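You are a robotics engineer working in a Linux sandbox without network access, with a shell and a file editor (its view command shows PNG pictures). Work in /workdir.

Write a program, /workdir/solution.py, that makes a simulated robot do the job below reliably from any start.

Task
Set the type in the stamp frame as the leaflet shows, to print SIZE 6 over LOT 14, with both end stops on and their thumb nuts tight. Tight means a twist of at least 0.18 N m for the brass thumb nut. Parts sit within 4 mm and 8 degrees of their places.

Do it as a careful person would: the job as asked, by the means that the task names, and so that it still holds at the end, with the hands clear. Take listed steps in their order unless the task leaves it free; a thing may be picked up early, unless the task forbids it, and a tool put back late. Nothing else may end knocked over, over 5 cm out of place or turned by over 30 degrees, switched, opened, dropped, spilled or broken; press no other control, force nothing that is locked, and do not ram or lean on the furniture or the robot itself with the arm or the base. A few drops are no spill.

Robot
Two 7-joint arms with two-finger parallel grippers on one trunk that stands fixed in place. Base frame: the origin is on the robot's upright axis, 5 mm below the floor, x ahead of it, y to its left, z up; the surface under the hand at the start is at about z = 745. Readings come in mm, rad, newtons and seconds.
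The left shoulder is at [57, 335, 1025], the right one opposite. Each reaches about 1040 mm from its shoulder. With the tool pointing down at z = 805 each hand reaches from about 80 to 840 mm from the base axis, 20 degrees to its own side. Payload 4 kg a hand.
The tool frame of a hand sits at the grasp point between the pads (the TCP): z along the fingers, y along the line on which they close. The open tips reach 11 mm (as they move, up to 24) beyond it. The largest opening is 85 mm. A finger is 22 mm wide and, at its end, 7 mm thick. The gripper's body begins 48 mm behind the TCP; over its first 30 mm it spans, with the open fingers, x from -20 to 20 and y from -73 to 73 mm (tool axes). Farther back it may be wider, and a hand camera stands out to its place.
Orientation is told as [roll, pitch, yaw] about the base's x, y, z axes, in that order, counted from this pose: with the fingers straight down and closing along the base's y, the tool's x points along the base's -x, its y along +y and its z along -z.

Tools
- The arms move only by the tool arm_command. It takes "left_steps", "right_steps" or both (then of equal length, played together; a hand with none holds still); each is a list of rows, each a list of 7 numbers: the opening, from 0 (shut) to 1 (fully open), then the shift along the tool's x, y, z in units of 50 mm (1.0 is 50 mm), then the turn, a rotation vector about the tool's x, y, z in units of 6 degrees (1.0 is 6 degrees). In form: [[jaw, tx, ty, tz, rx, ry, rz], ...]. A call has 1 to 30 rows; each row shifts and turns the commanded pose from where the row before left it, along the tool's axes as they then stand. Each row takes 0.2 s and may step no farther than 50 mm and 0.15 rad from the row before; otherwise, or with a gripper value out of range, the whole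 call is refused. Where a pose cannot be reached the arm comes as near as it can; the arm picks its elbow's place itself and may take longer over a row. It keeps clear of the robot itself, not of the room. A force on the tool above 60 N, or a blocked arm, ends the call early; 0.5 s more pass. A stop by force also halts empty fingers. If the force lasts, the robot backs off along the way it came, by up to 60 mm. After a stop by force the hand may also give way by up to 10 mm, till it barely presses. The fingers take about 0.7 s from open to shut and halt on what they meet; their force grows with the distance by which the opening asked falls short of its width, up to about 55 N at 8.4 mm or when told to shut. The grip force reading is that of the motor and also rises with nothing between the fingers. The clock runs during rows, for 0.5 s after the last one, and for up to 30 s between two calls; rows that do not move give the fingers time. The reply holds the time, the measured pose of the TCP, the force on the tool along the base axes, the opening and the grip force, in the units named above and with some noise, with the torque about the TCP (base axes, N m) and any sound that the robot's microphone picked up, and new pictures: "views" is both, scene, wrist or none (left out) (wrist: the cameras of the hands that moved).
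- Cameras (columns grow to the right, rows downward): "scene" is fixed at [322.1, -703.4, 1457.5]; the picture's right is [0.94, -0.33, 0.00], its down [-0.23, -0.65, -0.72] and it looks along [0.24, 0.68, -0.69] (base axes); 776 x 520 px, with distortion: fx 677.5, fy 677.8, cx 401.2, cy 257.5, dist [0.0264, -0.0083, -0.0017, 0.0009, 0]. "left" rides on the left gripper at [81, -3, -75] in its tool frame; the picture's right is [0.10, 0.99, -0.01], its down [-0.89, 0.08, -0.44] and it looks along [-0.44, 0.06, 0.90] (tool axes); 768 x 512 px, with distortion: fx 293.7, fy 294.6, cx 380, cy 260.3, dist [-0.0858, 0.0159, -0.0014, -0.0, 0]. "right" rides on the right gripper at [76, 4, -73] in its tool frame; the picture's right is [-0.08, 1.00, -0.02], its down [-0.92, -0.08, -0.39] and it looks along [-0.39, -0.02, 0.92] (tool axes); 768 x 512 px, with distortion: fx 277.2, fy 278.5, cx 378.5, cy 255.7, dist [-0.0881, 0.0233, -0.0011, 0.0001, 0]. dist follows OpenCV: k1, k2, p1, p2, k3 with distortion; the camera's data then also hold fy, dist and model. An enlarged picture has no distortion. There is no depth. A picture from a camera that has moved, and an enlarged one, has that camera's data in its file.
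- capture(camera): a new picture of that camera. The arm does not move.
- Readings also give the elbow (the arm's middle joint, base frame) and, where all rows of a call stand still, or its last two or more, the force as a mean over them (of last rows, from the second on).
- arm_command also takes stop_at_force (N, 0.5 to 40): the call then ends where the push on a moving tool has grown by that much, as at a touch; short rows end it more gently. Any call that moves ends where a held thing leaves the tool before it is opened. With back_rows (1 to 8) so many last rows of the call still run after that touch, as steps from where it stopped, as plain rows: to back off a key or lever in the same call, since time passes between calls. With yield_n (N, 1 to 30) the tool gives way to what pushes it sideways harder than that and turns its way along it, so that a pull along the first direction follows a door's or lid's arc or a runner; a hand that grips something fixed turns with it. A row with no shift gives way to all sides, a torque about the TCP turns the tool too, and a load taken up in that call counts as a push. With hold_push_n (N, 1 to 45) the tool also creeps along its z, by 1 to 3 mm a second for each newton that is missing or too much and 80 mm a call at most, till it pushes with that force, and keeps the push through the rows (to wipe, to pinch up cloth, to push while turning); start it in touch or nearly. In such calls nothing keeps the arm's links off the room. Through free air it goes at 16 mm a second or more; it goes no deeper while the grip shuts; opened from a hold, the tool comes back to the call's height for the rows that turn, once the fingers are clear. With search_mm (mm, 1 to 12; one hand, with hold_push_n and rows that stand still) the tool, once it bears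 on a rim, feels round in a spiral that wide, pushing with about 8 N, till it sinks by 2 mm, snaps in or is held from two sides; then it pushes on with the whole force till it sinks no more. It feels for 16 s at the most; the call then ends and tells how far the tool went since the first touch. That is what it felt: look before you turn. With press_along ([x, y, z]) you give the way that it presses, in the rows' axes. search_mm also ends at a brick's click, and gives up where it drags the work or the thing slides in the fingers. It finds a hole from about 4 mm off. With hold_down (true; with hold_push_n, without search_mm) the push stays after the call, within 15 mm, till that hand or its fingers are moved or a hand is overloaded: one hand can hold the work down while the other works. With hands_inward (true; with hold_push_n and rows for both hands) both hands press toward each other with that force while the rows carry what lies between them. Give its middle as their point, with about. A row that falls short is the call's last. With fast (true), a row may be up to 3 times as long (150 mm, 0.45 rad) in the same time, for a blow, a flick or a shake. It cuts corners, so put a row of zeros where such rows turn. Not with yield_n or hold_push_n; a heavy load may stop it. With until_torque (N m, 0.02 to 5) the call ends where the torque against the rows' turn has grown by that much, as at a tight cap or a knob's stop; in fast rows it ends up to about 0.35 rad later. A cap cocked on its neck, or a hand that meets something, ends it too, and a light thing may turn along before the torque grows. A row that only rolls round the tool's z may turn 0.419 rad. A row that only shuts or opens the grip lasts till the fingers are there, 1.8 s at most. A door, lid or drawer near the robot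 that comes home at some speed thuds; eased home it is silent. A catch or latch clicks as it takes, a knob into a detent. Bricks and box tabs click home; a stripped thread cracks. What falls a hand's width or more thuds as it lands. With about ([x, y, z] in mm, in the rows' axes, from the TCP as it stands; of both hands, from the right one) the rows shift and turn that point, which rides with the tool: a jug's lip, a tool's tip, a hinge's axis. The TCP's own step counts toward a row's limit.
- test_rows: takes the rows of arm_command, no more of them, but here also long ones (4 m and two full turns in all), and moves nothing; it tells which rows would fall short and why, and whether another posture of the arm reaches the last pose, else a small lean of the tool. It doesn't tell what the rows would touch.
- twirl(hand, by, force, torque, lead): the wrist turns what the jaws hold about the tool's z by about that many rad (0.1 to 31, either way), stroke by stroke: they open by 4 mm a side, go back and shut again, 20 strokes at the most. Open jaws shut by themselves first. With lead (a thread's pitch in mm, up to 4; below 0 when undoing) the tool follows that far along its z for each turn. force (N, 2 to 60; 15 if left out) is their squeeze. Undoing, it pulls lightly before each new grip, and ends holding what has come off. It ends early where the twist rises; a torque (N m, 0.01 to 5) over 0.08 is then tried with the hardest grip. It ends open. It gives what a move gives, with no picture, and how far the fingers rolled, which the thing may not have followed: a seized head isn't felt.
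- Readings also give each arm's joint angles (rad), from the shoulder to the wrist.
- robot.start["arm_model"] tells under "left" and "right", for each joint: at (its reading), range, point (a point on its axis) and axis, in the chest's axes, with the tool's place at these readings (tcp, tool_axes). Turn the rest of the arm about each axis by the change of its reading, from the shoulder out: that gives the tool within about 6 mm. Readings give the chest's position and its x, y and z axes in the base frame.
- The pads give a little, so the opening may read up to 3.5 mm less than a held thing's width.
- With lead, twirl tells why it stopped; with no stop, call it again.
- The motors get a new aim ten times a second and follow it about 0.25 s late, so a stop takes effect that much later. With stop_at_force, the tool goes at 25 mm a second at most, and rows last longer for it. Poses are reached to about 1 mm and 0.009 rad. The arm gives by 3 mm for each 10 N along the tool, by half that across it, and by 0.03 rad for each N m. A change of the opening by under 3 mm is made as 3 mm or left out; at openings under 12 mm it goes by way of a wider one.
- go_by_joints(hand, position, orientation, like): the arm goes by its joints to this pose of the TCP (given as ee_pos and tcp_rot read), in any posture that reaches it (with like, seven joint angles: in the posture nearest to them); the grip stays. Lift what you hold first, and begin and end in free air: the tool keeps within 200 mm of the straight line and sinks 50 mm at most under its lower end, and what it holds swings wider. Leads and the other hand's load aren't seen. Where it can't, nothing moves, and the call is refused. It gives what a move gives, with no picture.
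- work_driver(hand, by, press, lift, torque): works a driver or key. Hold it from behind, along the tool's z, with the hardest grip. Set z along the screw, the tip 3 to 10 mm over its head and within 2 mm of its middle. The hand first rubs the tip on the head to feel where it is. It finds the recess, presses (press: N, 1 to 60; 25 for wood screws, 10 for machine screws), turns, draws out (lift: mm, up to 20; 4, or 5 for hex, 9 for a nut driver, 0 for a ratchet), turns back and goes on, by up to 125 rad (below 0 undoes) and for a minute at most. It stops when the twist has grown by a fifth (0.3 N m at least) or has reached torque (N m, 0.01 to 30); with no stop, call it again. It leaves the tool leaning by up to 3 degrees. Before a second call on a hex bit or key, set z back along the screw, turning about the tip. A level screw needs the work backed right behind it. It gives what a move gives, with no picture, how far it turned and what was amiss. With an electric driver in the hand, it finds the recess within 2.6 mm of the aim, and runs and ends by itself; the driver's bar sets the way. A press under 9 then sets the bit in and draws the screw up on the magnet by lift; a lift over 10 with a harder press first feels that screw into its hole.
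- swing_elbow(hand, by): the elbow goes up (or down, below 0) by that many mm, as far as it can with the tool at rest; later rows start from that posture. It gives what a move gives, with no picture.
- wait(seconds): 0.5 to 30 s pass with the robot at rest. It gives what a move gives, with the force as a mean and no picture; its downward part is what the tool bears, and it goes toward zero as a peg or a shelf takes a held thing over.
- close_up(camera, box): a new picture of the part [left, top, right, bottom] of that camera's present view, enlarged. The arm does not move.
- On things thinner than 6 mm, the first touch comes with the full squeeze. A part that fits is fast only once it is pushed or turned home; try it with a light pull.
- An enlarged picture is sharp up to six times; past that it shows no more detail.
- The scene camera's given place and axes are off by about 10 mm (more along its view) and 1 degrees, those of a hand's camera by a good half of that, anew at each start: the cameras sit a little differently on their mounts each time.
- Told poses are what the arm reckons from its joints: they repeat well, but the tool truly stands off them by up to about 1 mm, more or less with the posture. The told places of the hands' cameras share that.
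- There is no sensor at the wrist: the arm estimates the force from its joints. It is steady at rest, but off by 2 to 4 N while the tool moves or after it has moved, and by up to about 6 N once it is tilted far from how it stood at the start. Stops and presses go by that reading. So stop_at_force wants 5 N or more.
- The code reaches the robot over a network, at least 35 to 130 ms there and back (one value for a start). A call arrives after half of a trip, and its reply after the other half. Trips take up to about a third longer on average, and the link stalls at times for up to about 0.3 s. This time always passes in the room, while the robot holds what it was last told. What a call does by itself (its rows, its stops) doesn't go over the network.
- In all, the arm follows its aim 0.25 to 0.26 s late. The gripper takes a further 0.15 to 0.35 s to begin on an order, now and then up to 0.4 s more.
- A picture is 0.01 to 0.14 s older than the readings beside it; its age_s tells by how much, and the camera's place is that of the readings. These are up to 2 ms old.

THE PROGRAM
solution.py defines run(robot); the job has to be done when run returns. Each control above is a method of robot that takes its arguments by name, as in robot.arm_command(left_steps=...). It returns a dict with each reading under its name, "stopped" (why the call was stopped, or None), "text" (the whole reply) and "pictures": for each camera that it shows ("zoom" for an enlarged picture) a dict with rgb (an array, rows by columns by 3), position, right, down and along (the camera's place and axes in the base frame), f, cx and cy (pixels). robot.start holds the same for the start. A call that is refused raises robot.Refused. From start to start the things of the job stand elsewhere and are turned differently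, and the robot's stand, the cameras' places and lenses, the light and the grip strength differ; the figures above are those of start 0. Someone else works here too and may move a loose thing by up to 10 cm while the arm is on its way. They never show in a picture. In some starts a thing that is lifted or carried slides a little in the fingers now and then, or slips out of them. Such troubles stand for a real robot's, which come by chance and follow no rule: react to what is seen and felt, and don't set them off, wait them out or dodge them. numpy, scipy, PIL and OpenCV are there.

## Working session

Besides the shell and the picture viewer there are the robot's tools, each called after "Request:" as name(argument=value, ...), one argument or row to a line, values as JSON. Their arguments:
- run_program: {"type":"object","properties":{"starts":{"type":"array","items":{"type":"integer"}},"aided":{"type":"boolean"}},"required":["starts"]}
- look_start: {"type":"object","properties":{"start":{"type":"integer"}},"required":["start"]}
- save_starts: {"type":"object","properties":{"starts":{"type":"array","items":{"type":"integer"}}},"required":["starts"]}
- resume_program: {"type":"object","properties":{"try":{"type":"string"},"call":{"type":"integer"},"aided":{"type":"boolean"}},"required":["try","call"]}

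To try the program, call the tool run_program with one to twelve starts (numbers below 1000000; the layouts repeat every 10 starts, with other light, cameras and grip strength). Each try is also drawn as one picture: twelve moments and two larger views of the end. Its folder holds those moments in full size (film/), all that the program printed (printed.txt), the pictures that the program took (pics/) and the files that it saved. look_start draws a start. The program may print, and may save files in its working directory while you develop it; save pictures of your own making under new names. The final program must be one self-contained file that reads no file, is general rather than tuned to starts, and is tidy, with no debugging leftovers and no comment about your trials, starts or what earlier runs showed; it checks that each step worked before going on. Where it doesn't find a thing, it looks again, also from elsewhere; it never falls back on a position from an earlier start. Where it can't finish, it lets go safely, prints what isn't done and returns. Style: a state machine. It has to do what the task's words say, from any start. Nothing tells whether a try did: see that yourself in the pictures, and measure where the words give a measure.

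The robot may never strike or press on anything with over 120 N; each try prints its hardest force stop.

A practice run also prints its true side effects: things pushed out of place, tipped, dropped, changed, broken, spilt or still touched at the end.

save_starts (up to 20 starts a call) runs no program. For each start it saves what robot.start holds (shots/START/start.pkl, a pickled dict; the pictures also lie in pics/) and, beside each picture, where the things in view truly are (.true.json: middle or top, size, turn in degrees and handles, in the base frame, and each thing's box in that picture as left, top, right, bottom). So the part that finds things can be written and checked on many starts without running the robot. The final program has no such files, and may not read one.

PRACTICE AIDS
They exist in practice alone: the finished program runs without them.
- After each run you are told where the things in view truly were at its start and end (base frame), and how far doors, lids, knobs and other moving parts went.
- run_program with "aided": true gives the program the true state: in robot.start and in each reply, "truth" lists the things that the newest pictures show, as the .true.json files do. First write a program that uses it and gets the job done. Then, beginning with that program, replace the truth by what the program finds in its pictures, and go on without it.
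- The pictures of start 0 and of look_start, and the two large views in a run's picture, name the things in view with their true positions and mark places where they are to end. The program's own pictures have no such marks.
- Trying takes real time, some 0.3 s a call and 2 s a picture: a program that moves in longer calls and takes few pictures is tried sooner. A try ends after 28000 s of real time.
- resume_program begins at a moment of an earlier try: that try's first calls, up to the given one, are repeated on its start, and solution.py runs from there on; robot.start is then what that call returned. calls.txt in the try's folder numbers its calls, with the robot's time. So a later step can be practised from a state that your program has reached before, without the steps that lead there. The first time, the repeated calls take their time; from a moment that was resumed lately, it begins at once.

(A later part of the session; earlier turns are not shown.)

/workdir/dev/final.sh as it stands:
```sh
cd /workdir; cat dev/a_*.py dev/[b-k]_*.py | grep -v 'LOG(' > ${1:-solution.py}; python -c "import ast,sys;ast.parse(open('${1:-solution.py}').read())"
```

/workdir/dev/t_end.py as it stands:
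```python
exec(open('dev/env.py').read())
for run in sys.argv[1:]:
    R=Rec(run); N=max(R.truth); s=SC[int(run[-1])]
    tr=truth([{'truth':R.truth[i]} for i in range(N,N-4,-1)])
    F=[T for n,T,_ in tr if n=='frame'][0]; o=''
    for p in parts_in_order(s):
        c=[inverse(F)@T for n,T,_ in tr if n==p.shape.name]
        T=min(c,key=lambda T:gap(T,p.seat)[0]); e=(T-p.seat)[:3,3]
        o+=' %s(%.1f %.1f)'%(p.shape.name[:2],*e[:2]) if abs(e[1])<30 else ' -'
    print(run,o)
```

Request:
run_program(
  starts=[43,61,62,64,68,69],
  aided=true,
)

```text
start 43: the program ran to its end; ended at 1158 s after 631 calls; force stops 0; side effects: none; picture: runs/028_start43/film.png
truly, at the start (base frame, mm): stamp frame middle [593.0, 96.0, 767.0], turned -82.0 degrees; letter s block middle [725.0, 105.0, 754.0], turned -81.0 degrees; letter i block middle [729.0, -9.0, 754.0], turned 22.0 degrees; letter z block middle [584.0, -277.0, 754.0], turned 96.0 degrees; letter e block middle [600.0, 348.0, 762.0], turned 39.0 degrees; wide spacer middle [733.0, 52.0, 753.0], turned -89.0 degrees; figure six block middle [633.0, 240.0, 762.0], turned 67.0 degrees; letter l block middle [828.0, 364.0, 754.0], turned -58.0 degrees; letter o block middle [405.0, 20.0, 754.0], turned -140.0 degrees; letter t block middle [682.0, 374.0, 762.0], turned 88.0 degrees; narrow spacer middle [774.0, -180.0, 753.0], turned 110.0 degrees; figure one block middle [724.0, 154.0, 754.0], turned -176.0 degrees; figure four block middle [824.0, -195.0, 754.0], turned -7.0 degrees; end stop middle [430.0, 231.0, 753.0], turned -122.0 degrees; end stop middle [392.0, -48.0, 753.0], turned 158.0 degrees; brass thumb nut middle [526.0, 322.0, 756.0], turned 47.0 degrees
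truly, at the end (base frame, mm): stamp frame middle [593.0, 96.0, 767.0], turned -81.0 degrees; letter s block middle [633.0, 37.0, 769.0], turned -81.0 degrees; letter i block middle [631.0, 52.0, 769.0], turned -81.0 degrees; letter z block middle [628.0, 68.0, 769.0], turned 99.0 degrees; letter e block middle [625.0, 87.0, 769.0], turned -81.0 degrees; wide spacer middle [622.0, 108.0, 767.0], turned -81.0 degrees; figure six block middle [619.0, 130.0, 769.0], turned -81.0 degrees; letter l block middle [572.0, 26.0, 769.0], turned -81.0 degrees; letter o block middle [570.0, 47.0, 769.0], turned -81.0 degrees; letter t block middle [566.0, 70.0, 769.0], turned -81.0 degrees; narrow spacer middle [564.0, 88.0, 767.0], turned 99.0 degrees; figure one block middle [561.0, 102.0, 769.0], turned -81.0 degrees; figure four block middle [559.0, 121.0, 769.0], turned -81.0 degrees; end stop middle [554.0, 151.0, 767.0], turned -82.0 degrees; end stop middle [614.0, 160.0, 767.0], turned -81.0 degrees; brass thumb nut middle [554.0, 150.0, 783.0], turned 146.0 degrees
SIZE 6 over LOT 14 is set and both nuts are tight.

start 61: the program ran to its end; ended at 1010 s after 500 calls; force stops 0; side effects: none; picture: runs/028_start61/film.png
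truly, at the start (base frame, mm): stamp frame middle [544.0, -19.0, 770.0], turned -90.0 degrees; letter s block middle [876.0, -205.0, 757.0], turned -65.0 degrees; letter i block middle [650.0, 3.0, 757.0], turned 33.0 degrees; letter z block middle [739.0, -162.0, 765.0], turned -13.0 degrees; letter e block middle [697.0, 232.0, 765.0], turned 92.0 degrees; wide spacer middle [618.0, 315.0, 763.0], turned 52.0 degrees; figure six block middle [715.0, 38.0, 757.0], turned 5.0 degrees; letter l block middle [657.0, 85.0, 757.0], turned -24.0 degrees; letter o block middle [494.0, 184.0, 757.0], turned -157.0 degrees; letter t block middle [582.0, 155.0, 762.0], turned -54.0 degrees; narrow spacer middle [652.0, -62.0, 755.0], turned 12.0 degrees; figure one block middle [694.0, 315.0, 765.0], turned -88.0 degrees; figure four block middle [769.0, -251.0, 765.0], turned -64.0 degrees; end stop middle [771.0, 161.0, 763.0], turned 127.0 degrees; end stop middle [537.0, -328.0, 755.0], turned -177.0 degrees; brass thumb nut middle [662.0, 309.0, 759.0], turned -36.0 degrees
truly, at the end (base frame, mm): stamp frame middle [543.0, -19.0, 770.0], turned -89.0 degrees; letter s block middle [577.0, -87.0, 773.0], turned -89.0 degrees; letter i block middle [576.0, -71.0, 773.0], turned -89.0 degrees; letter z block middle [576.0, -54.0, 773.0], turned -89.0 degrees; letter e block middle [576.0, -33.0, 773.0], turned -89.0 degrees; wide spacer middle [575.0, -11.0, 771.0], turned -89.0 degrees; figure six block middle [575.0, 14.0, 773.0], turned -89.0 degrees; letter l block middle [512.0, -90.0, 773.0], turned -89.0 degrees; letter o block middle [512.0, -68.0, 773.0], turned -89.0 degrees; letter t block middle [511.0, -42.0, 773.0], turned -89.0 degrees; narrow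 spacer middle [510.0, -23.0, 771.0], turned 91.0 degrees; figure one block middle [510.0, -9.0, 773.0], turned -89.0 degrees; figure four block middle [510.0, 12.0, 773.0], turned -89.0 degrees; end stop middle [574.0, 44.0, 771.0], turned 91.0 degrees; end stop middle [509.0, 44.0, 771.0], turned -88.0 degrees; brass thumb nut middle [574.0, 45.0, 788.0], turned -71.0 degrees
SIZE 6 over LOT 14 is set and both nuts are tight.

start 62: the program ran to its end; ended at 1103 s after 544 calls; force stops 0; side effects: none; picture: runs/028_start62/film.png
truly, at the start (base frame, mm): stamp frame middle [519.0, 59.0, 759.0], turned -157.0 degrees; letter s block middle [731.0, 83.0, 745.0], turned -89.0 degrees; letter i block middle [548.0, -170.0, 753.0], turned -155.0 degrees; letter z block middle [714.0, -80.0, 753.0], turned -56.0 degrees; letter e block middle [739.0, 264.0, 753.0], turned -38.0 degrees; wide spacer middle [455.0, 194.0, 743.0], turned -82.0 degrees; figure six block middle [679.0, 107.0, 745.0], turned -145.0 degrees; letter l block middle [506.0, 322.0, 745.0], turned -65.0 degrees; letter o block middle [628.0, -232.0, 753.0], turned 76.0 degrees; letter t block middle [752.0, 137.0, 745.0], turned 67.0 degrees; narrow spacer middle [762.0, 33.0, 743.0], turned 26.0 degrees; figure one block middle [703.0, 360.0, 753.0], turned -134.0 degrees; figure four block middle [848.0, -215.0, 745.0], turned 176.0 degrees; end stop middle [712.0, 9.0, 743.0], turned 79.0 degrees; end stop middle [410.0, -286.0, 743.0], turned -7.0 degrees; brass thumb nut middle [372.0, 236.0, 739.0], turned -17.0 degrees
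truly, at the end (base frame, mm): stamp frame middle [520.0, 60.0, 759.0], turned -157.0 degrees; letter s block middle [468.0, 2.0, 761.0], turned -157.0 degrees; letter i block middle [483.0, 8.0, 761.0], turned -157.0 degrees; letter z block middle [499.0, 15.0, 761.0], turned 23.0 degrees; letter e block middle [519.0, 24.0, 761.0], turned -157.0 degrees; wide spacer middle [540.0, 33.0, 759.0], turned -157.0 degrees; figure six block middle [563.0, 42.0, 761.0], turned -157.0 degrees; letter l block middle [440.0, 62.0, 761.0], turned -157.0 degrees; letter o block middle [461.0, 72.0, 761.0], turned 23.0 degrees; letter t block middle [485.0, 81.0, 761.0], turned -157.0 degrees; narrow spacer middle [503.0, 89.0, 759.0], turned 23.0 degrees; figure one block middle [517.0, 95.0, 761.0], turned -157.0 degrees; figure four block middle [536.0, 103.0, 761.0], turned -157.0 degrees; end stop middle [592.0, 54.0, 759.0], turned 23.0 degrees; end stop middle [566.0, 116.0, 759.0], turned 23.0 degrees; brass thumb nut middle [566.0, 116.0, 776.0], turned 33.0 degrees
SIZE 6 over LOT 14 is set and both nuts are tight.

start 64: the program ran to its end; ended at 1096 s after 549 calls; force stops 0; side effects: none; picture: runs/028_start64/film.png
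truly, at the start (base frame, mm): stamp frame middle [507.0, 45.0, 759.0], turned -93.0 degrees; letter s block middle [798.0, -64.0, 746.0], turned 170.0 degrees; letter i block middle [639.0, -62.0, 746.0], turned -102.0 degrees; letter z block middle [702.0, -331.0, 746.0], turned -63.0 degrees; letter e block middle [577.0, 292.0, 746.0], turned -38.0 degrees; wide spacer middle [658.0, 21.0, 744.0], turned -5.0 degrees; figure six block middle [792.0, 3.0, 746.0], turned 12.0 degrees; letter l block middle [808.0, 217.0, 754.0], turned 178.0 degrees; letter o block middle [527.0, -316.0, 746.0], turned -23.0 degrees; letter t block middle [621.0, 185.0, 754.0], turned 93.0 degrees; narrow spacer middle [723.0, -40.0, 744.0], turned -47.0 degrees; figure one block middle [523.0, -137.0, 746.0], turned -157.0 degrees; figure four block middle [762.0, -182.0, 754.0], turned -89.0 degrees; end stop middle [670.0, 311.0, 752.0], turned 101.0 degrees; end stop middle [737.0, 61.0, 744.0], turned 67.0 degrees; brass thumb nut middle [709.0, 346.0, 741.0], turned -3.0 degrees
truly, at the end (base frame, mm): stamp frame middle [508.0, 46.0, 759.0], turned -92.0 degrees; letter s block middle [538.0, -26.0, 762.0], turned -92.0 degrees; letter i block middle [539.0, -10.0, 762.0], turned -92.0 degrees; letter z block middle [539.0, 8.0, 762.0], turned -92.0 degrees; letter e block middle [541.0, 29.0, 762.0], turned -92.0 degrees; wide spacer middle [542.0, 52.0, 760.0], turned -92.0 degrees; figure six block middle [542.0, 77.0, 762.0], turned -92.0 degrees; letter l block middle [471.0, -25.0, 762.0], turned -92.0 degrees; letter o block middle [473.0, -2.0, 762.0], turned -92.0 degrees; letter t block middle [473.0, 24.0, 762.0], turned -92.0 degrees; narrow spacer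 middle [474.0, 43.0, 760.0], turned -92.0 degrees; figure one block middle [475.0, 58.0, 762.0], turned -92.0 degrees; figure four block middle [475.0, 79.0, 762.0], turned -92.0 degrees; end stop middle [543.0, 108.0, 760.0], turned 87.0 degrees; end stop middle [477.0, 111.0, 760.0], turned 88.0 degrees; brass thumb nut middle [477.0, 111.0, 777.0], turned 110.0 degrees
SIZE 6 over LOT 14 is set and both nuts are tight.

start 68: the program ran to its end; ended at 1081 s after 520 calls; force stops 0; side effects: none; picture: runs/028_start68/film.png
truly, at the start (base frame, mm): stamp frame middle [578.0, 139.0, 763.0], turned -73.0 degrees; letter s block middle [575.0, -138.0, 759.0], turned -162.0 degrees; letter i block middle [772.0, 63.0, 751.0], turned -168.0 degrees; letter z block middle [723.0, -247.0, 751.0], turned -19.0 degrees; letter e block middle [705.0, 199.0, 751.0], turned 17.0 degrees; wide spacer middle [523.0, 320.0, 752.0], turned 28.0 degrees; figure six block middle [444.0, -109.0, 751.0], turned 49.0 degrees; letter l block middle [648.0, 348.0, 759.0], turned -33.0 degrees; letter o block middle [525.0, -44.0, 751.0], turned -169.0 degrees; letter t block middle [717.0, 140.0, 751.0], turned -147.0 degrees; narrow spacer middle [836.0, -211.0, 749.0], turned 100.0 degrees; figure one block middle [783.0, 183.0, 751.0], turned -134.0 degrees; figure four block middle [723.0, -145.0, 759.0], turned 14.0 degrees; end stop middle [700.0, 381.0, 757.0], turned 35.0 degrees; end stop middle [856.0, -143.0, 749.0], turned -176.0 degrees; brass thumb nut middle [582.0, 440.0, 753.0], turned 123.0 degrees
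truly, at the end (base frame, mm): stamp frame middle [579.0, 139.0, 763.0], turned -72.0 degrees; letter s block middle [629.0, 87.0, 766.0], turned -72.0 degrees; letter i block middle [624.0, 101.0, 766.0], turned -72.0 degrees; letter z block middle [619.0, 117.0, 766.0], turned 108.0 degrees; letter e block middle [613.0, 136.0, 766.0], turned -72.0 degrees; wide spacer middle [606.0, 156.0, 764.0], turned -72.0 degrees; figure six block middle [599.0, 178.0, 766.0], turned -72.0 degrees; letter l block middle [571.0, 66.0, 766.0], turned -72.0 degrees; letter o block middle [564.0, 86.0, 766.0], turned -72.0 degrees; letter t block middle [557.0, 109.0, 766.0], turned -72.0 degrees; narrow spacer middle [551.0, 126.0, 764.0], turned 108.0 degrees; figure one block middle [547.0, 140.0, 766.0], turned -72.0 degrees; figure four block middle [540.0, 158.0, 766.0], turned -72.0 degrees; end stop middle [590.0, 205.0, 764.0], turned -72.0 degrees; end stop middle [532.0, 186.0, 764.0], turned -73.0 degrees; brass thumb nut middle [590.0, 206.0, 780.0], turned 52.0 degrees
SIZE 6 over LOT 14 is set and both nuts are tight.

start 69: the program ran to its end; ended at 918 s after 498 calls; force stops 0; side effects: none; picture: runs/028_start69/film.png
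truly, at the start (base frame, mm): stamp frame middle [479.0, 57.0, 754.0], turned -178.0 degrees; letter s block middle [643.0, -53.0, 750.0], turned 80.0 degrees; letter i block middle [647.0, 138.0, 742.0], turned -25.0 degrees; letter z block middle [711.0, 107.0, 742.0], turned 31.0 degrees; letter e block middle [763.0, 341.0, 750.0], turned 22.0 degrees; wide spacer middle [815.0, 340.0, 746.0], turned 26.0 degrees; figure six block middle [838.0, -218.0, 742.0], turned 173.0 degrees; letter l block middle [614.0, 65.0, 742.0], turned 153.0 degrees; letter o block middle [449.0, 200.0, 742.0], turned -161.0 degrees; letter t block middle [721.0, 45.0, 742.0], turned -171.0 degrees; narrow spacer middle [787.0, -281.0, 740.0], turned 169.0 degrees; figure one block middle [655.0, -1.0, 742.0], turned 88.0 degrees; figure four block middle [432.0, -218.0, 742.0], turned -108.0 degrees; end stop middle [629.0, 393.0, 748.0], turned 2.0 degrees; end stop middle [436.0, -153.0, 740.0], turned 118.0 degrees; brass thumb nut middle [741.0, 233.0, 744.0], turned 152.0 degrees
truly, at the end (base frame, mm): stamp frame middle [480.0, 57.0, 754.0], turned -178.0 degrees; letter s block middle [415.0, 24.0, 757.0], turned -178.0 degrees; letter i block middle [431.0, 24.0, 757.0], turned 2.0 degrees; letter z block middle [447.0, 25.0, 757.0], turned 2.0 degrees; letter e block middle [467.0, 26.0, 757.0], turned -178.0 degrees; wide spacer middle [488.0, 26.0, 755.0], turned -178.0 degrees; figure six block middle [511.0, 27.0, 757.0], turned -178.0 degrees; letter l block middle [412.0, 85.0, 757.0], turned -178.0 degrees; letter o block middle [433.0, 86.0, 757.0], turned -178.0 degrees; letter t block middle [457.0, 86.0, 757.0], turned -178.0 degrees; narrow spacer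 middle [475.0, 87.0, 755.0], turned -178.0 degrees; figure one block middle [489.0, 88.0, 757.0], turned -178.0 degrees; figure four block middle [508.0, 89.0, 757.0], turned -178.0 degrees; end stop middle [541.0, 28.0, 755.0], turned 2.0 degrees; end stop middle [538.0, 90.0, 755.0], turned -178.0 degrees; brass thumb nut middle [538.0, 90.0, 771.0], turned -21.0 degrees
SIZE 6 over LOT 14 is set and both nuts are tight.
```

```bash
cd /workdir; python3 dev/t_end.py 028_start43 028_start61 028_start62 028_start64 028_start68 028_start69 027_start65 027_start66 027_start67 027_start70; for s in 43 64; do sh dev/short.sh 028_start$s | grep -v "  mv " | cut -c1-250; done
```

```text
028_start43  S(-0.1 -0.1) I(-0.0 0.3) Z(-0.4 -0.2) E(-0.1 -0.2) wi(-0.6 0.2) 6(0.3 0.6) L(-0.2 -1.3) O(-0.2 -0.0) T(0.1 -0.4) na(-0.4 0.5) 1(-0.9 -0.3) 4(-0.9 0.7) en(-1.2 0.4) en(-1.7 0.4) - th(-0.7 0.3)
028_start61  S(-0.9 0.2) I(-0.6 -0.6) Z(-0.5 -0.3) E(-0.5 0.1) wi(-0.2 -0.5) 6(-0.4 -0.1) L(-0.6 0.4) O(0.1 0.8) T(-0.5 0.2) na(-0.6 -0.4) 1(0.2 -0.2) 4(-0.2 0.2) en(0.7 -0.5) en(-0.4 -0.3) th(-0.3 -0.5) -
028_start62  S(0.1 -0.0) I(0.5 0.3) Z(0.4 0.1) E(-0.3 -0.3) wi(-0.5 -0.4) 6(-0.1 0.3) L(0.8 -0.0) O(0.6 -1.0) T(0.8 0.1) na(0.2 -0.3) 1(0.0 -0.3) 4(0.2 -0.3) en(0.1 0.6) en(-0.2 -0.5) - th(-0.2 -0.5)
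028_start64  S(0.2 -0.7) I(0.8 -0.3) Z(0.2 -0.9) E(0.5 0.4) wi(0.2 0.6) 6(0.4 -0.3) L(-0.0 -1.3) O(-0.0 -0.1) T(-0.1 -1.0) na(0.1 -0.7) 1(0.1 -0.2) 4(0.0 -0.9) en(1.1 -0.4) en(0.4 -0.0) - th(0.4 -0.0)
028_start68  S(-0.6 0.7) I(-0.1 0.3) Z(-0.7 0.5) E(-0.8 0.6) wi(-1.0 0.1) 6(-0.7 0.3) L(-0.1 0.6) O(0.1 0.1) T(0.1 0.6) na(-0.1 0.1) 1(-0.7 0.7) 4(-0.6 -0.4) en(0.2 0.1) en(0.4 0.6) th(-0.7 0.4) -
028_start69  S(0.6 -0.1) I(-0.0 0.5) Z(0.1 0.0) E(-0.1 -0.3) wi(-0.1 0.5) 6(0.3 0.3) L(-0.0 0.4) O(0.3 0.2) T(0.3 1.0) na(0.1 0.6) 1(0.1 0.1) 4(0.4 -0.2) en(-0.4 0.3) en(0.5 -0.2) - th(0.5 -0.2)
027_start65  S(-0.5 0.6) I(0.2 0.7) Z(-0.7 0.6) E(-0.4 0.4) wi(-0.2 0.6) 6(-0.5 -0.8) L(0.3 1.0) O(0.4 -0.2) T(0.5 0.7) na(0.4 0.2) 1(0.2 -0.6) 4(0.5 0.5) en(-1.1 0.2) en(0.2 0.1) - th(0.2 0.1)
027_start66  S(-1.9 -1.2) I(-1.7 -0.8) Z(-1.5 -1.7) E(-1.0 -1.5) wi(-0.4 -0.7) 6(0.7 -0.4) L(-2.4 1.1) O(-2.1 0.7) T(-1.3 0.6) na(-0.9 1.4) 1(-1.0 1.1) 4(0.1 1.6) en(1.7 0.0) en(0.8 1.7) - th(0.8 1.7)
027_start67  S(-0.8 0.7) I(-0.3 0.6) Z(-0.0 0.7) E(-0.4 0.0) wi(-0.5 0.4) 6(-0.4 -0.0) L(-0.4 -0.3) O(-0.1 0.1) T(-0.4 0.7) na(0.4 0.8) 1(-0.4 -0.2) 4(-0.1 0.0) en(0.3 -0.2) en(-0.8 0.1) - th(0.2 -0.0)
027_start70  S(-0.7 0.8) I(-0.9 0.7) Z(-0.4 -0.5) E(-0.9 0.6) wi(-0.3 -0.3) 6(-0.2 -0.0) L(-0.6 0.1) O(-0.6 -0.8) T(0.0 -0.5) na(-0.6 0.5) 1(-0.2 -0.8) 4(-0.3 -0.7) en(-0.1 -0.5) en(-1.4 -0.0) th(-0.1 -0.5) -

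0 #0 SURVEY None pool [Z,1.0,[583,-277,752],1.0,I,0.99,[728,-9,753],1.0,4,0.96
139 #14 S L T 2.0 31.4 
175 #21 I L STAGE 6.0 10.79  HELD 0.92 0.92 [-0.6 -0.6 1.6] [-0.003 0.001 -0.002]
191 #26 I L T 3.1 31.4 
213 #33 Z R T 2.2 31.4 
236 #40 E L T 1.9 31.4  CONF E 0.8 1.03 [-1.3 -0.3 0.] 0.007
263 #47 wide spacer L T 4.6 31.4 
283 #54 6 L T 1.2 31.4 
308 #61 L L T 4.7 31.4 
333 #68 O L T 1.0 31.4 
354 #75 T L T 1.6 31.4 
380 #82 narrow spacer R STAGE 5.7 13.44 
400 #87 narrow spacer R T 2.4 31.4 
424 #94 1 L T 3.3 31.4  short2.1
450 #101 4 R STAGE 8.7 31.4  REFIT 4 0.82 0.99 [826.2 -194. 752.4] [2.1 -0.1 0.] 0.014 REFIT 4 0.84 1.0 [611.3 299.6 761.2] [-3.3 -0.7 0.] 0.001
473 #106 4 L T 1.3 31.4 
504 #113 INSPECT 4 CONF I 0.58 0.91 [0.1 0.7 0.] 0.032
517 #117 end stop L T 1.2 31.4  way0.004
545 #125 end stop L T 1.1 31.4  way0.001
572 #133 thumb nut L T 1.0 23.84  way[0.95 0.7] 1.0 w0.46 z5.6 z4.8 z4.8 tw(17.453) z2.1 tw(STOP 14.312) z0.2 tw(TQ 1.902) z0.1
941 #146 thumb nut L T 0.9 23.84  way[0.95 0.72] 1.0 w0.46
950 #149 SEARCH thumb nut pool [thum,0.82,[558,327,752],1.0,thum,0.6,[672,486,756],1.0,
966 #154 thumb nut L T 0.8 23.84  way[0.84 0.92] 1.0
973 #156 thumb nut L STAGE 14.9 23.84  w-1.04 HELD 0.88 0.88 [-2.5 0.2 1.3] [0.001 -0.005 0.003]
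995 #160 SEARCH thumb nut pool [thum,0.26,[526,88,777],-0.0,thum,0.27,[510,163,779],0.9 NONE
1016 #165 SURVEY thumb nut FRAME0.53 pool [thum,0.82,[344,106,754],0.0,thum,0.8,[342,105,754],0.0,
1076 #179 thumb nut L STAGE 8.6 23.84  way[0.92 0.75] 0.0 w-1.04 REFIT thumb nut 0.32 0.25 [418.4 180.2 755.9] [-1. 1. 0.] 0.0
1105 #185 SEARCH thumb nut pool [thum,0.89,[424,179,749],1.0,thum,0.5,[533,365,754],0.9,
1120 #190 thumb nut L T 1.7 23.84  way[0.9 0.68] 1.0 w0.46 z5.3 z4.9 z4.6 tw(17.104) z1.7 tw(STOP 13.963) z0.3 tw(TQ 1.92) z-0.3
1531 #203 INSPECT thumb nut CONF I 0.58 0.96 [0.1 0.7 0.] 0.028 CONF Z 0.59 0.94 [-0.4 0.6 0.] 0.025 z-0.4 z-0.2
1541 #207 RETIRE thumb nut

0 #0 SURVEY None pool [T,0.98,[621,184,752],1.0,I,0.97,[639,-62,745],1.0,L,0.9
116 #14 S R T 4.1 34.38 
151 #21 I R T 2.2 34.38  HELD 0.78 0.78 [-0.5 -0.2 -0.2] [-0.053 0.006 -0.066]
172 #28 Z R T 1.2 34.38 
194 #35 E L T 1.6 34.38 
218 #42 wide spacer L T 1.1 34.38 
242 #49 6 R STAGE 5.4 34.38 
262 #54 6 R T 1.1 34.38 
285 #61 L L T 4.5 34.38  REFIT L 0.76 0.57 [808.5 217.1 752.] [0.2 0.1 0.] 0.019 CONF L 0.74 0.93 [-1.7 -0.7 -0.] 0.002
312 #68 L L T 1.3 34.38  short2.6
333 #75 O R T 1.1 34.38 
357 #82 T L T 1.5 34.38 
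389 #89 narrow spacer L T 4.1 34.38 
414 #96 1 L T 1.8 34.38 
438 #103 4 R T 3.5 34.38 
464 #110 INSPECT 4 CONF Z 0.59 0.85 [-0. -0.1 -0.] 0.036 CONF E 0.57 0.9 [-0. 0.2 -0.] 0.003 CONF L 0.59 0.87 [-0. -0.4 -0.] 0.012 CONF T 0.57 0.91 [0.1 -0.5 -0.] 0.021 CONF 1 0.59 0.94 [0.7 0.3 -0.] 0.011 CONF 4 0.57 0.96 [0.4 -0.5 -0.] 0.001
477 #114 end stop L T 1.0 34.38  way-0.001
507 #122 end stop R T 3.5 34.38  way0.003 short7.1
551 #134 thumb nut R T 1.3 26.11  way[0.91 0.68] 1.0 z6.4 z4.0 z4.2 tw(13.265) CONF thumb nut 0.59 0.89 [-0. 0. 4.6] 0.0 tw(13.265) z2.1 tw(TQ 12.147) z0.2
974 #147 thumb nut L T 1.4 26.11  way[0.69 0.67] 1.0
983 #150 SEARCH thumb nut pool [thum,0.83,[709,345,740],0.9,thum,0.45,[809,465,751],1.0
998 #155 thumb nut L T 1.9 26.11  way[0.91 0.74] 0.9 w0.69 z6.7 z6.5 z6.5 tw(14.835) z3.9 tw(14.835) z1.5 tw(TQ 8.779) z-0.1
1475 #168 INSPECT thumb nut CONF end stop 0.73 0.87 [1.5 -0.5 -0.] 0.002 z-0.3 z-0.1
1487 #172 RETIRE thumb nut
```

```bash
cd /workdir && sh dev/final.sh && awk 'length>120' solution.py; grep -n -i -E "LOG|open\(|pickle|truth|debug|start [0-9]|trial" solution.py; grep -n "#" solution.py | grep -v -- "-----" ; python3 -c "
import importlib.util as u;s=u.spec_from_file_location('s','solution.py');m=u.module_from_spec(s);s.loader.exec_module(m);print(m.run)"; md5sum solution.py; cp solution.py dev/final_v1.txt
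```

```text
102:        self.tone = np.log(cv2.GaussianBlur(self.rgb.astype(np.float32), (0, 0), 0.6) + 15) - np.float32(cast)
187:USUAL_SWIVEL = 0.4  # how far the elbow leans outward
188:# A place for the left hand, mirrored for the right one, and the joint angles that leave most freedom there.
366:# Width of each block and the strokes of its mirrored character.
384:# The frame's x runs from the studs to the end wall, its y away from the label.
389:# Each channel's type from the end wall on, in the order of the leaflet's steps.
908:    along_tool = np.r_[fingers.told[2, :3], 0, 0, 0]  # the features tell least about this direction
1326:HOVER = 105.0      # height of the TCP over the table between two places
1327:JAW_ROOM = 9.0     # how much wider than a part the fingers open
1534:# Tool poses for the left hand (x, y, z, yaw, lean), mirrored for the right one.
1538:TOUCH = 8.0            # N
1539:HOLD_DOWN = 18.0       # N
1540:BOARD = 9.0            # how thick the boards on the table may be
1541:ASTRIDE = 13.0         # an opening with which the fingertips pass the stud and land on the nut
1543:NUT_TORQUE = 0.24      # N m, a good way over the 0.18 asked for
1544:LEAST_TORQUE = 0.19    # N m, for pads that slip before that
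1602:    # ---- moving about
1686:    # ---- the held part
1698:        zoom.clear[4:-4, 4:-4] = 1  # the pads hide nothing that lies between them
1767:    # ---- the states
<function run at 0x7f848617b060>
06aee4f99f2614dbb7c47e5228dbd2b4  solution.py
```

Request:
run_program(
  starts=[100,101,102,103,104,105],
  aided=false,
)

```text
start 100: the program ran to its end; ended at 1092 s after 544 calls; force stops 0; side effects: none; picture: runs/029_start100/film.png
truly, at the start (base frame, mm): stamp frame middle [558.0, 12.0, 770.0], turned -88.0 degrees; letter s block middle [678.0, -339.0, 765.0], turned 113.0 degrees; letter i block middle [456.0, 116.0, 757.0], turned 155.0 degrees; letter z block middle [433.0, 49.0, 757.0], turned 27.0 degrees; letter e block middle [799.0, 149.0, 757.0], turned 173.0 degrees; wide spacer middle [836.0, 228.0, 755.0], turned 87.0 degrees; figure six block middle [411.0, -153.0, 757.0], turned 68.0 degrees; letter l block middle [737.0, 110.0, 765.0], turned -10.0 degrees; letter o block middle [689.0, -36.0, 757.0], turned 147.0 degrees; letter t block middle [699.0, 39.0, 757.0], turned -177.0 degrees; narrow spacer middle [746.0, -15.0, 755.0], turned 106.0 degrees; figure one block middle [711.0, 269.0, 765.0], turned 42.0 degrees; figure four block middle [444.0, -46.0, 757.0], turned -81.0 degrees; end stop middle [775.0, 281.0, 762.0], turned 8.0 degrees; end stop middle [497.0, -342.0, 755.0], turned -90.0 degrees; brass thumb nut middle [751.0, 182.0, 758.0], turned -99.0 degrees
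truly, at the end (base frame, mm): stamp frame middle [558.0, 12.0, 770.0], turned -87.0 degrees; letter s block middle [593.0, -53.0, 772.0], turned 93.0 degrees; letter i block middle [592.0, -38.0, 772.0], turned 93.0 degrees; letter z block middle [591.0, -21.0, 772.0], turned 93.0 degrees; letter e block middle [590.0, -1.0, 772.0], turned -87.0 degrees; wide spacer middle [589.0, 21.0, 770.0], turned 93.0 degrees; figure six block middle [588.0, 45.0, 772.0], turned -87.0 degrees; letter l block middle [530.0, -58.0, 772.0], turned -87.0 degrees; letter o block middle [529.0, -36.0, 772.0], turned 93.0 degrees; letter t block middle [528.0, -12.0, 772.0], turned -87.0 degrees; narrow spacer middle [527.0, 7.0, 770.0], turned -87.0 degrees; figure one block middle [526.0, 21.0, 772.0], turned -87.0 degrees; figure four block middle [525.0, 41.0, 772.0], turned -87.0 degrees; end stop middle [524.0, 71.0, 770.0], turned -87.0 degrees; end stop middle [587.0, 76.0, 770.0], turned -87.0 degrees; brass thumb nut middle [587.0, 75.0, 786.0], turned -154.0 degrees
SIZE 6 over LOT 14 is set and both nuts are tight.

start 101: the program ran to its end; ended at 1062 s after 527 calls; force stops 0; side effects: none; picture: runs/029_start101/film.png
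truly, at the start (base frame, mm): stamp frame middle [544.0, -19.0, 770.0], turned -90.0 degrees; letter s block middle [876.0, -205.0, 757.0], turned -65.0 degrees; letter i block middle [650.0, 3.0, 757.0], turned 33.0 degrees; letter z block middle [739.0, -162.0, 765.0], turned -13.0 degrees; letter e block middle [697.0, 232.0, 765.0], turned 92.0 degrees; wide spacer middle [618.0, 315.0, 763.0], turned 52.0 degrees; figure six block middle [715.0, 38.0, 757.0], turned 5.0 degrees; letter l block middle [657.0, 85.0, 757.0], turned -24.0 degrees; letter o block middle [494.0, 184.0, 757.0], turned -157.0 degrees; letter t block middle [582.0, 155.0, 762.0], turned -54.0 degrees; narrow spacer middle [652.0, -62.0, 755.0], turned 12.0 degrees; figure one block middle [694.0, 315.0, 765.0], turned -88.0 degrees; figure four block middle [769.0, -251.0, 765.0], turned -64.0 degrees; end stop middle [771.0, 161.0, 763.0], turned 127.0 degrees; end stop middle [537.0, -328.0, 755.0], turned -177.0 degrees; brass thumb nut middle [662.0, 309.0, 759.0], turned -36.0 degrees
truly, at the end (base frame, mm): stamp frame middle [544.0, -19.0, 770.0], turned -89.0 degrees; letter s block middle [578.0, -88.0, 773.0], turned -89.0 degrees; letter i block middle [578.0, -72.0, 773.0], turned -89.0 degrees; letter z block middle [577.0, -54.0, 773.0], turned -89.0 degrees; letter e block middle [577.0, -33.0, 773.0], turned -89.0 degrees; wide spacer middle [577.0, -11.0, 771.0], turned -89.0 degrees; figure six block middle [576.0, 14.0, 773.0], turned -89.0 degrees; letter l block middle [512.0, -90.0, 773.0], turned -89.0 degrees; letter o block middle [512.0, -68.0, 773.0], turned -89.0 degrees; letter t block middle [512.0, -42.0, 773.0], turned -89.0 degrees; narrow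 spacer middle [512.0, -23.0, 771.0], turned 91.0 degrees; figure one block middle [511.0, -8.0, 773.0], turned -89.0 degrees; figure four block middle [511.0, 12.0, 773.0], turned -89.0 degrees; end stop middle [511.0, 45.0, 771.0], turned 90.0 degrees; end stop middle [576.0, 46.0, 771.0], turned -89.0 degrees; brass thumb nut middle [576.0, 45.0, 788.0], turned -80.0 degrees
SIZE 6 over LOT 14 is set and both nuts are tight.

start 102: the program ran to its end; ended at 1141 s after 557 calls; force stops 0; side effects: none; picture: runs/029_start102/film.png
truly, at the start (base frame, mm): stamp frame middle [519.0, 59.0, 759.0], turned -157.0 degrees; letter s block middle [731.0, 83.0, 745.0], turned -89.0 degrees; letter i block middle [548.0, -170.0, 753.0], turned -155.0 degrees; letter z block middle [714.0, -80.0, 753.0], turned -56.0 degrees; letter e block middle [739.0, 264.0, 753.0], turned -38.0 degrees; wide spacer middle [455.0, 194.0, 743.0], turned -82.0 degrees; figure six block middle [679.0, 107.0, 745.0], turned -145.0 degrees; letter l block middle [506.0, 322.0, 745.0], turned -65.0 degrees; letter o block middle [628.0, -232.0, 753.0], turned 76.0 degrees; letter t block middle [752.0, 137.0, 745.0], turned 67.0 degrees; narrow spacer middle [762.0, 33.0, 743.0], turned 26.0 degrees; figure one block middle [703.0, 360.0, 753.0], turned -134.0 degrees; figure four block middle [848.0, -215.0, 745.0], turned 176.0 degrees; end stop middle [712.0, 9.0, 743.0], turned 79.0 degrees; end stop middle [410.0, -286.0, 743.0], turned -7.0 degrees; brass thumb nut middle [372.0, 236.0, 739.0], turned -17.0 degrees
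truly, at the end (base frame, mm): stamp frame middle [520.0, 59.0, 759.0], turned -157.0 degrees; letter s block middle [468.0, 1.0, 761.0], turned -157.0 degrees; letter i block middle [483.0, 7.0, 761.0], turned -157.0 degrees; letter z block middle [499.0, 14.0, 761.0], turned -157.0 degrees; letter e block middle [518.0, 23.0, 761.0], turned -157.0 degrees; wide spacer middle [539.0, 32.0, 759.0], turned -157.0 degrees; figure six block middle [563.0, 41.0, 761.0], turned -157.0 degrees; letter l block middle [440.0, 62.0, 761.0], turned -157.0 degrees; letter o block middle [461.0, 71.0, 761.0], turned 23.0 degrees; letter t block middle [485.0, 80.0, 761.0], turned -157.0 degrees; narrow spacer middle [503.0, 88.0, 759.0], turned 23.0 degrees; figure one block middle [517.0, 94.0, 761.0], turned -157.0 degrees; figure four block middle [536.0, 102.0, 761.0], turned -157.0 degrees; end stop middle [592.0, 54.0, 759.0], turned 23.0 degrees; end stop middle [566.0, 115.0, 759.0], turned 23.0 degrees; brass thumb nut middle [566.0, 115.0, 776.0], turned 71.0 degrees
SIZE 6 over LOT 14 is set and both nuts are tight.

start 103: the program ran to its end; ended at 1258 s after 643 calls; force stops 0; side effects: none; picture: runs/029_start103/film.png
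truly, at the start (base frame, mm): stamp frame middle [593.0, 96.0, 767.0], turned -82.0 degrees; letter s block middle [725.0, 105.0, 754.0], turned -81.0 degrees; letter i block middle [729.0, -9.0, 754.0], turned 22.0 degrees; letter z block middle [584.0, -277.0, 754.0], turned 96.0 degrees; letter e block middle [600.0, 348.0, 762.0], turned 39.0 degrees; wide spacer middle [733.0, 52.0, 753.0], turned -89.0 degrees; figure six block middle [633.0, 240.0, 762.0], turned 67.0 degrees; letter l block middle [828.0, 364.0, 754.0], turned -58.0 degrees; letter o block middle [405.0, 20.0, 754.0], turned -140.0 degrees; letter t block middle [682.0, 374.0, 762.0], turned 88.0 degrees; narrow spacer middle [774.0, -180.0, 753.0], turned 110.0 degrees; figure one block middle [724.0, 154.0, 754.0], turned -176.0 degrees; figure four block middle [824.0, -195.0, 754.0], turned -7.0 degrees; end stop middle [430.0, 231.0, 753.0], turned -122.0 degrees; end stop middle [392.0, -48.0, 753.0], turned 158.0 degrees; brass thumb nut middle [526.0, 322.0, 756.0], turned 47.0 degrees
truly, at the end (base frame, mm): stamp frame middle [593.0, 96.0, 767.0], turned -81.0 degrees; letter s block middle [633.0, 37.0, 769.0], turned -81.0 degrees; letter i block middle [630.0, 52.0, 769.0], turned 99.0 degrees; letter z block middle [628.0, 68.0, 769.0], turned 99.0 degrees; letter e block middle [626.0, 87.0, 769.0], turned -81.0 degrees; wide spacer middle [622.0, 108.0, 767.0], turned -81.0 degrees; figure six block middle [618.0, 131.0, 769.0], turned -81.0 degrees; letter l block middle [573.0, 26.0, 769.0], turned -81.0 degrees; letter o block middle [570.0, 47.0, 769.0], turned -81.0 degrees; letter t block middle [566.0, 71.0, 769.0], turned -81.0 degrees; narrow spacer middle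 [563.0, 88.0, 767.0], turned 99.0 degrees; figure one block middle [561.0, 102.0, 769.0], turned -81.0 degrees; figure four block middle [559.0, 121.0, 769.0], turned -81.0 degrees; end stop middle [554.0, 149.0, 767.0], turned -81.0 degrees; end stop middle [614.0, 158.0, 767.0], turned -82.0 degrees; brass thumb nut middle [554.0, 150.0, 783.0], turned -44.0 degrees
SIZE 6 over LOT 14 is set and both nuts are tight.

start 104: the program ran to its end; ended at 1012 s after 497 calls; force stops 0; side effects: none; picture: runs/029_start104/film.png
truly, at the start (base frame, mm): stamp frame middle [507.0, 45.0, 759.0], turned -93.0 degrees; letter s block middle [798.0, -64.0, 746.0], turned 170.0 degrees; letter i block middle [639.0, -62.0, 746.0], turned -102.0 degrees; letter z block middle [702.0, -331.0, 746.0], turned -63.0 degrees; letter e block middle [577.0, 292.0, 746.0], turned -38.0 degrees; wide spacer middle [658.0, 21.0, 744.0], turned -5.0 degrees; figure six block middle [792.0, 3.0, 746.0], turned 12.0 degrees; letter l block middle [808.0, 217.0, 754.0], turned 178.0 degrees; letter o block middle [527.0, -316.0, 746.0], turned -23.0 degrees; letter t block middle [621.0, 185.0, 754.0], turned 93.0 degrees; narrow spacer middle [723.0, -40.0, 744.0], turned -47.0 degrees; figure one block middle [523.0, -137.0, 746.0], turned -157.0 degrees; figure four block middle [762.0, -182.0, 754.0], turned -89.0 degrees; end stop middle [670.0, 311.0, 752.0], turned 101.0 degrees; end stop middle [737.0, 61.0, 744.0], turned 67.0 degrees; brass thumb nut middle [709.0, 347.0, 741.0], turned -3.0 degrees
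truly, at the end (base frame, mm): stamp frame middle [508.0, 46.0, 759.0], turned -92.0 degrees; letter s block middle [538.0, -26.0, 762.0], turned -92.0 degrees; letter i block middle [539.0, -10.0, 762.0], turned -92.0 degrees; letter z block middle [540.0, 8.0, 762.0], turned -92.0 degrees; letter e block middle [540.0, 29.0, 762.0], turned -92.0 degrees; wide spacer middle [541.0, 52.0, 760.0], turned -92.0 degrees; figure six block middle [543.0, 77.0, 762.0], turned -92.0 degrees; letter l block middle [472.0, -25.0, 762.0], turned -93.0 degrees; letter o block middle [472.0, -2.0, 762.0], turned -93.0 degrees; letter t block middle [474.0, 24.0, 762.0], turned -93.0 degrees; narrow spacer middle [474.0, 43.0, 760.0], turned -93.0 degrees; figure one block middle [475.0, 58.0, 762.0], turned -93.0 degrees; figure four block middle [476.0, 79.0, 762.0], turned -93.0 degrees; end stop middle [544.0, 108.0, 760.0], turned 87.0 degrees; end stop middle [477.0, 111.0, 760.0], turned 88.0 degrees; brass thumb nut middle [477.0, 111.0, 777.0], turned -66.0 degrees
SIZE 6 over LOT 14 is set and both nuts are tight.

start 105: the program ran to its end; ended at 1063 s after 525 calls; force stops 0; side effects: none; picture: runs/029_start105/film.png
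truly, at the start (base frame, mm): stamp frame middle [518.0, 16.0, 761.0], turned -30.0 degrees; letter s block middle [675.0, 8.0, 749.0], turned -54.0 degrees; letter i block middle [453.0, 155.0, 749.0], turned 92.0 degrees; letter z block middle [574.0, 127.0, 757.0], turned -66.0 degrees; letter e block middle [576.0, 198.0, 757.0], turned -28.0 degrees; wide spacer middle [664.0, -184.0, 755.0], turned 63.0 degrees; figure six block middle [711.0, 254.0, 757.0], turned -55.0 degrees; letter l block middle [781.0, -36.0, 749.0], turned -74.0 degrees; letter o block middle [565.0, -254.0, 754.0], turned 56.0 degrees; letter t block middle [717.0, 348.0, 749.0], turned -71.0 degrees; narrow spacer middle [631.0, -249.0, 755.0], turned -114.0 degrees; figure one block middle [820.0, 266.0, 749.0], turned -135.0 degrees; figure four block middle [533.0, -169.0, 749.0], turned -80.0 degrees; end stop middle [686.0, 187.0, 755.0], turned -112.0 degrees; end stop middle [728.0, -233.0, 755.0], turned 73.0 degrees; brass thumb nut middle [500.0, 245.0, 743.0], turned 27.0 degrees
truly, at the end (base frame, mm): stamp frame middle [519.0, 16.0, 761.0], turned -30.0 degrees; letter s block middle [587.0, 11.0, 763.0], turned -30.0 degrees; letter i block middle [575.0, 18.0, 763.0], turned 150.0 degrees; letter z block middle [561.0, 25.0, 763.0], turned -30.0 degrees; letter e block middle [545.0, 35.0, 763.0], turned -30.0 degrees; wide spacer middle [528.0, 45.0, 761.0], turned 150.0 degrees; figure six block middle [509.0, 56.0, 763.0], turned -30.0 degrees; letter l block middle [560.0, -41.0, 763.0], turned -30.0 degrees; letter o block middle [542.0, -31.0, 763.0], turned -30.0 degrees; letter t block middle [522.0, -19.0, 763.0], turned -30.0 degrees; narrow spacer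 middle [508.0, -11.0, 761.0], turned -30.0 degrees; figure one block middle [496.0, -4.0, 763.0], turned -30.0 degrees; figure four block middle [480.0, 5.0, 763.0], turned -29.0 degrees; end stop middle [456.0, 19.0, 761.0], turned -30.0 degrees; end stop middle [484.0, 70.0, 761.0], turned 150.0 degrees; brass thumb nut middle [456.0, 19.0, 776.0], turned -149.0 degrees
SIZE 6 over LOT 14 is set and both nuts are tight.
```

View /workdir/runs/029_start100/film.png

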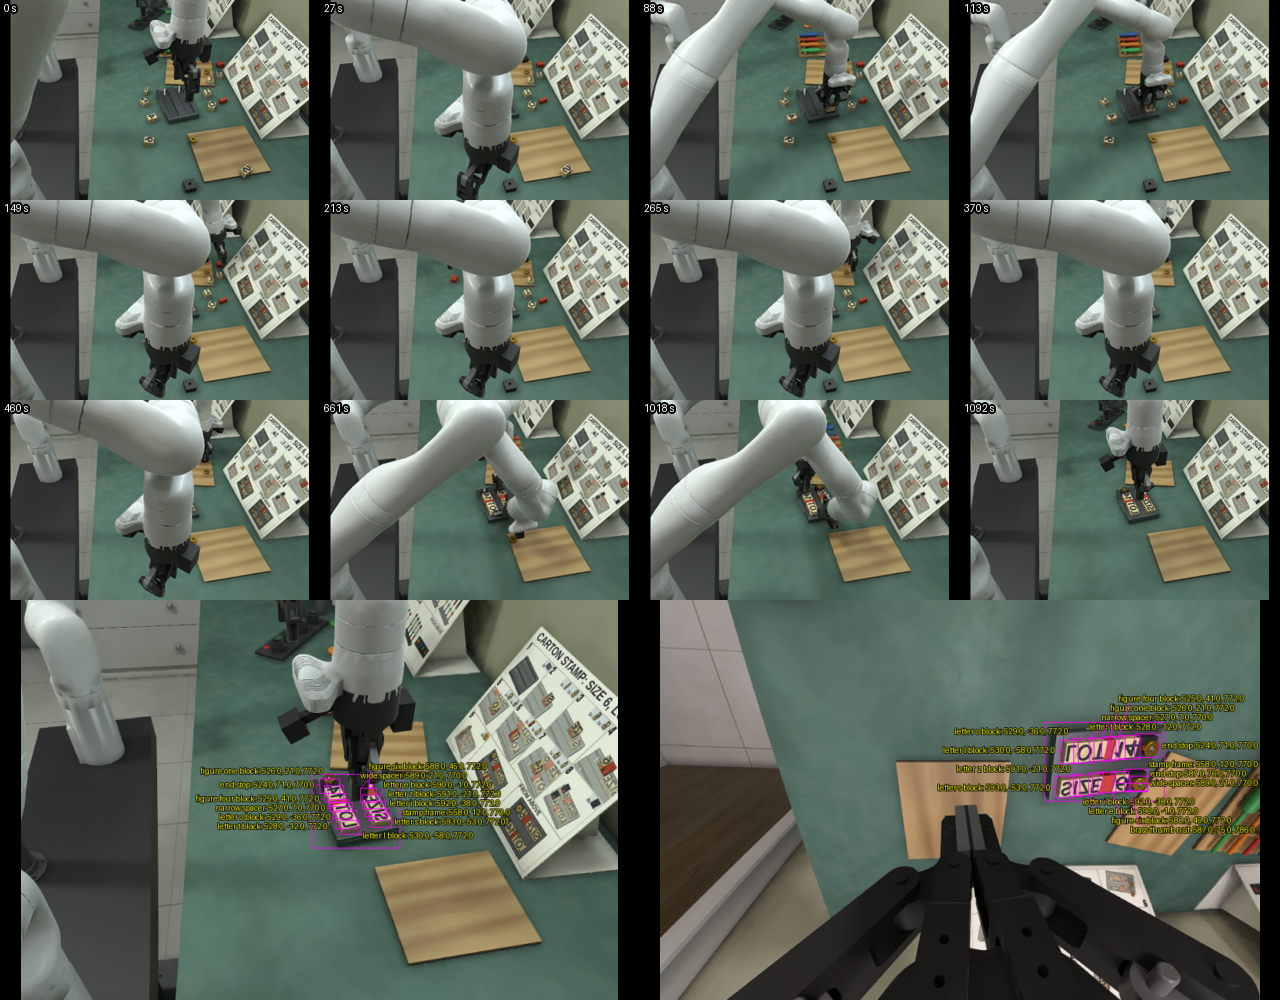

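```bash
cd /workdir && ls runs/029_start100 runs/029_start100/film; head -5 runs/029_start100/calls.txt | cut -c1-250; grep -i -n twirl runs/029_start100/calls.txt | cut -c1-300; for s in 0 1 2 3 4 5; do echo == 10$s; grep -c -i "left the tool" runs/029_start10$s/calls.txt; done; ls runs/029_start100/pics | tail -8; cat dev/pics.py dev/mont.py
```

```text
runs/029_start100:
calls.txt
film
film.png
pics
printed.txt
solution.py

runs/029_start100/film:
00_0s.png
01_27s.png
02_88s.png
03_113s.png
04_149s.png
05_213s.png
06_265s.png
07_370s.png
08_460s.png
09_661s.png
10_1018s.png
11_1092s.png
1 2.1 s arm_command
2 3.3 s arm_command
3 3.4 s capture
4 5.2 s arm_command
5 5.2 s capture
423:423 585.2 s twirl
434:434 661.1 s twirl
445:445 735.6 s twirl
453:453 759.4 s twirl
498:498 879.0 s twirl
506:506 947.4 s twirl
517:517 1018.2 s twirl
528:528 1059.0 s twirl
== 100
0
== 101
0
== 102
0
== 103
0
== 104
0
== 105
0
583_left.json
583_left.png
586_left.json
586_left.png
588_left.json
588_left.png
590_left.json
590_left.png
# usage: pics.py run t0 t1 out cols scale [x0 y0 x1 y1]
import sys,glob,cv2,os; sys.path.insert(0,'/workdir/dev')
from mont import mont
run,t0,t1,out,cols,sc=sys.argv[1:7]; box=[int(v) for v in sys.argv[7:]]
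run=glob.glob('/workdir/runs/'+run)[0]
fs=sorted([f for f in glob.glob(run+'/pics/*.png') if '/000_' not in f],key=lambda f:int(os.path.basename(f).split('_')[0]))
cs=[l.split() for l in open(run+'/calls.txt') if 'capture' in l or 'close_up' in l]
print(len(fs),len(cs))
ims=[]
for (n,t,*_),f in zip(cs[-len(fs):],fs):
    if float(t0)<=float(t)<=float(t1):
            im=cv2.imread(f)
            if box and 'zoom' not in f: im=im[box[1]:box[3],box[0]:box[2]]
            elif box: im=cv2.resize(im,(box[2]-box[0],box[3]-box[1]))
            im=cv2.resize(im,None,fx=float(sc),fy=float(sc),interpolation=cv2.INTER_AREA if float(sc)<1 else cv2.INTER_CUBIC)
            cv2.putText(im,f'{os.path.basename(f)[:-4]} {t}',(3,14),0,0.5,(0,255,255),1); ims.append(im)
mont(ims,'/workdir/v/'+out+'.png',int(cols)); print(len(ims))
import cv2,numpy as np,sys
def mont(files,out,cols=2,rot=False,scale=1):
    ims=[cv2.imread(f) if isinstance(f,str) else f for f in files]
    if rot: ims=[i[::-1,::-1] for i in ims]
    if scale!=1: ims=[cv2.resize(i,None,fx=scale,fy=scale,interpolation=cv2.INTER_AREA) for i in ims]
    h=max(i.shape[0] for i in ims);w=max(i.shape[1] for i in ims)
    n=-(-len(ims)//cols)
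    M=np.zeros((n*h,cols*w,3),np.uint8)
    for k,i in enumerate(ims):
        i=i.copy()
        if isinstance(files[k],str): cv2.putText(i,files[k].split('/')[-1][:-4],(3,14),0,0.5,(0,255,255),1)
        M[k//cols*h:k//cols*h+i.shape[0],k%cols*w:k%cols*w+i.shape[1]]=i
    cv2.imwrite(out,M)
if __name__=='__main__':
    a=sys.argv[1:]
    mont(a[4:],a[0],int(a[1]),a[2]=='r',float(a[3]))
```

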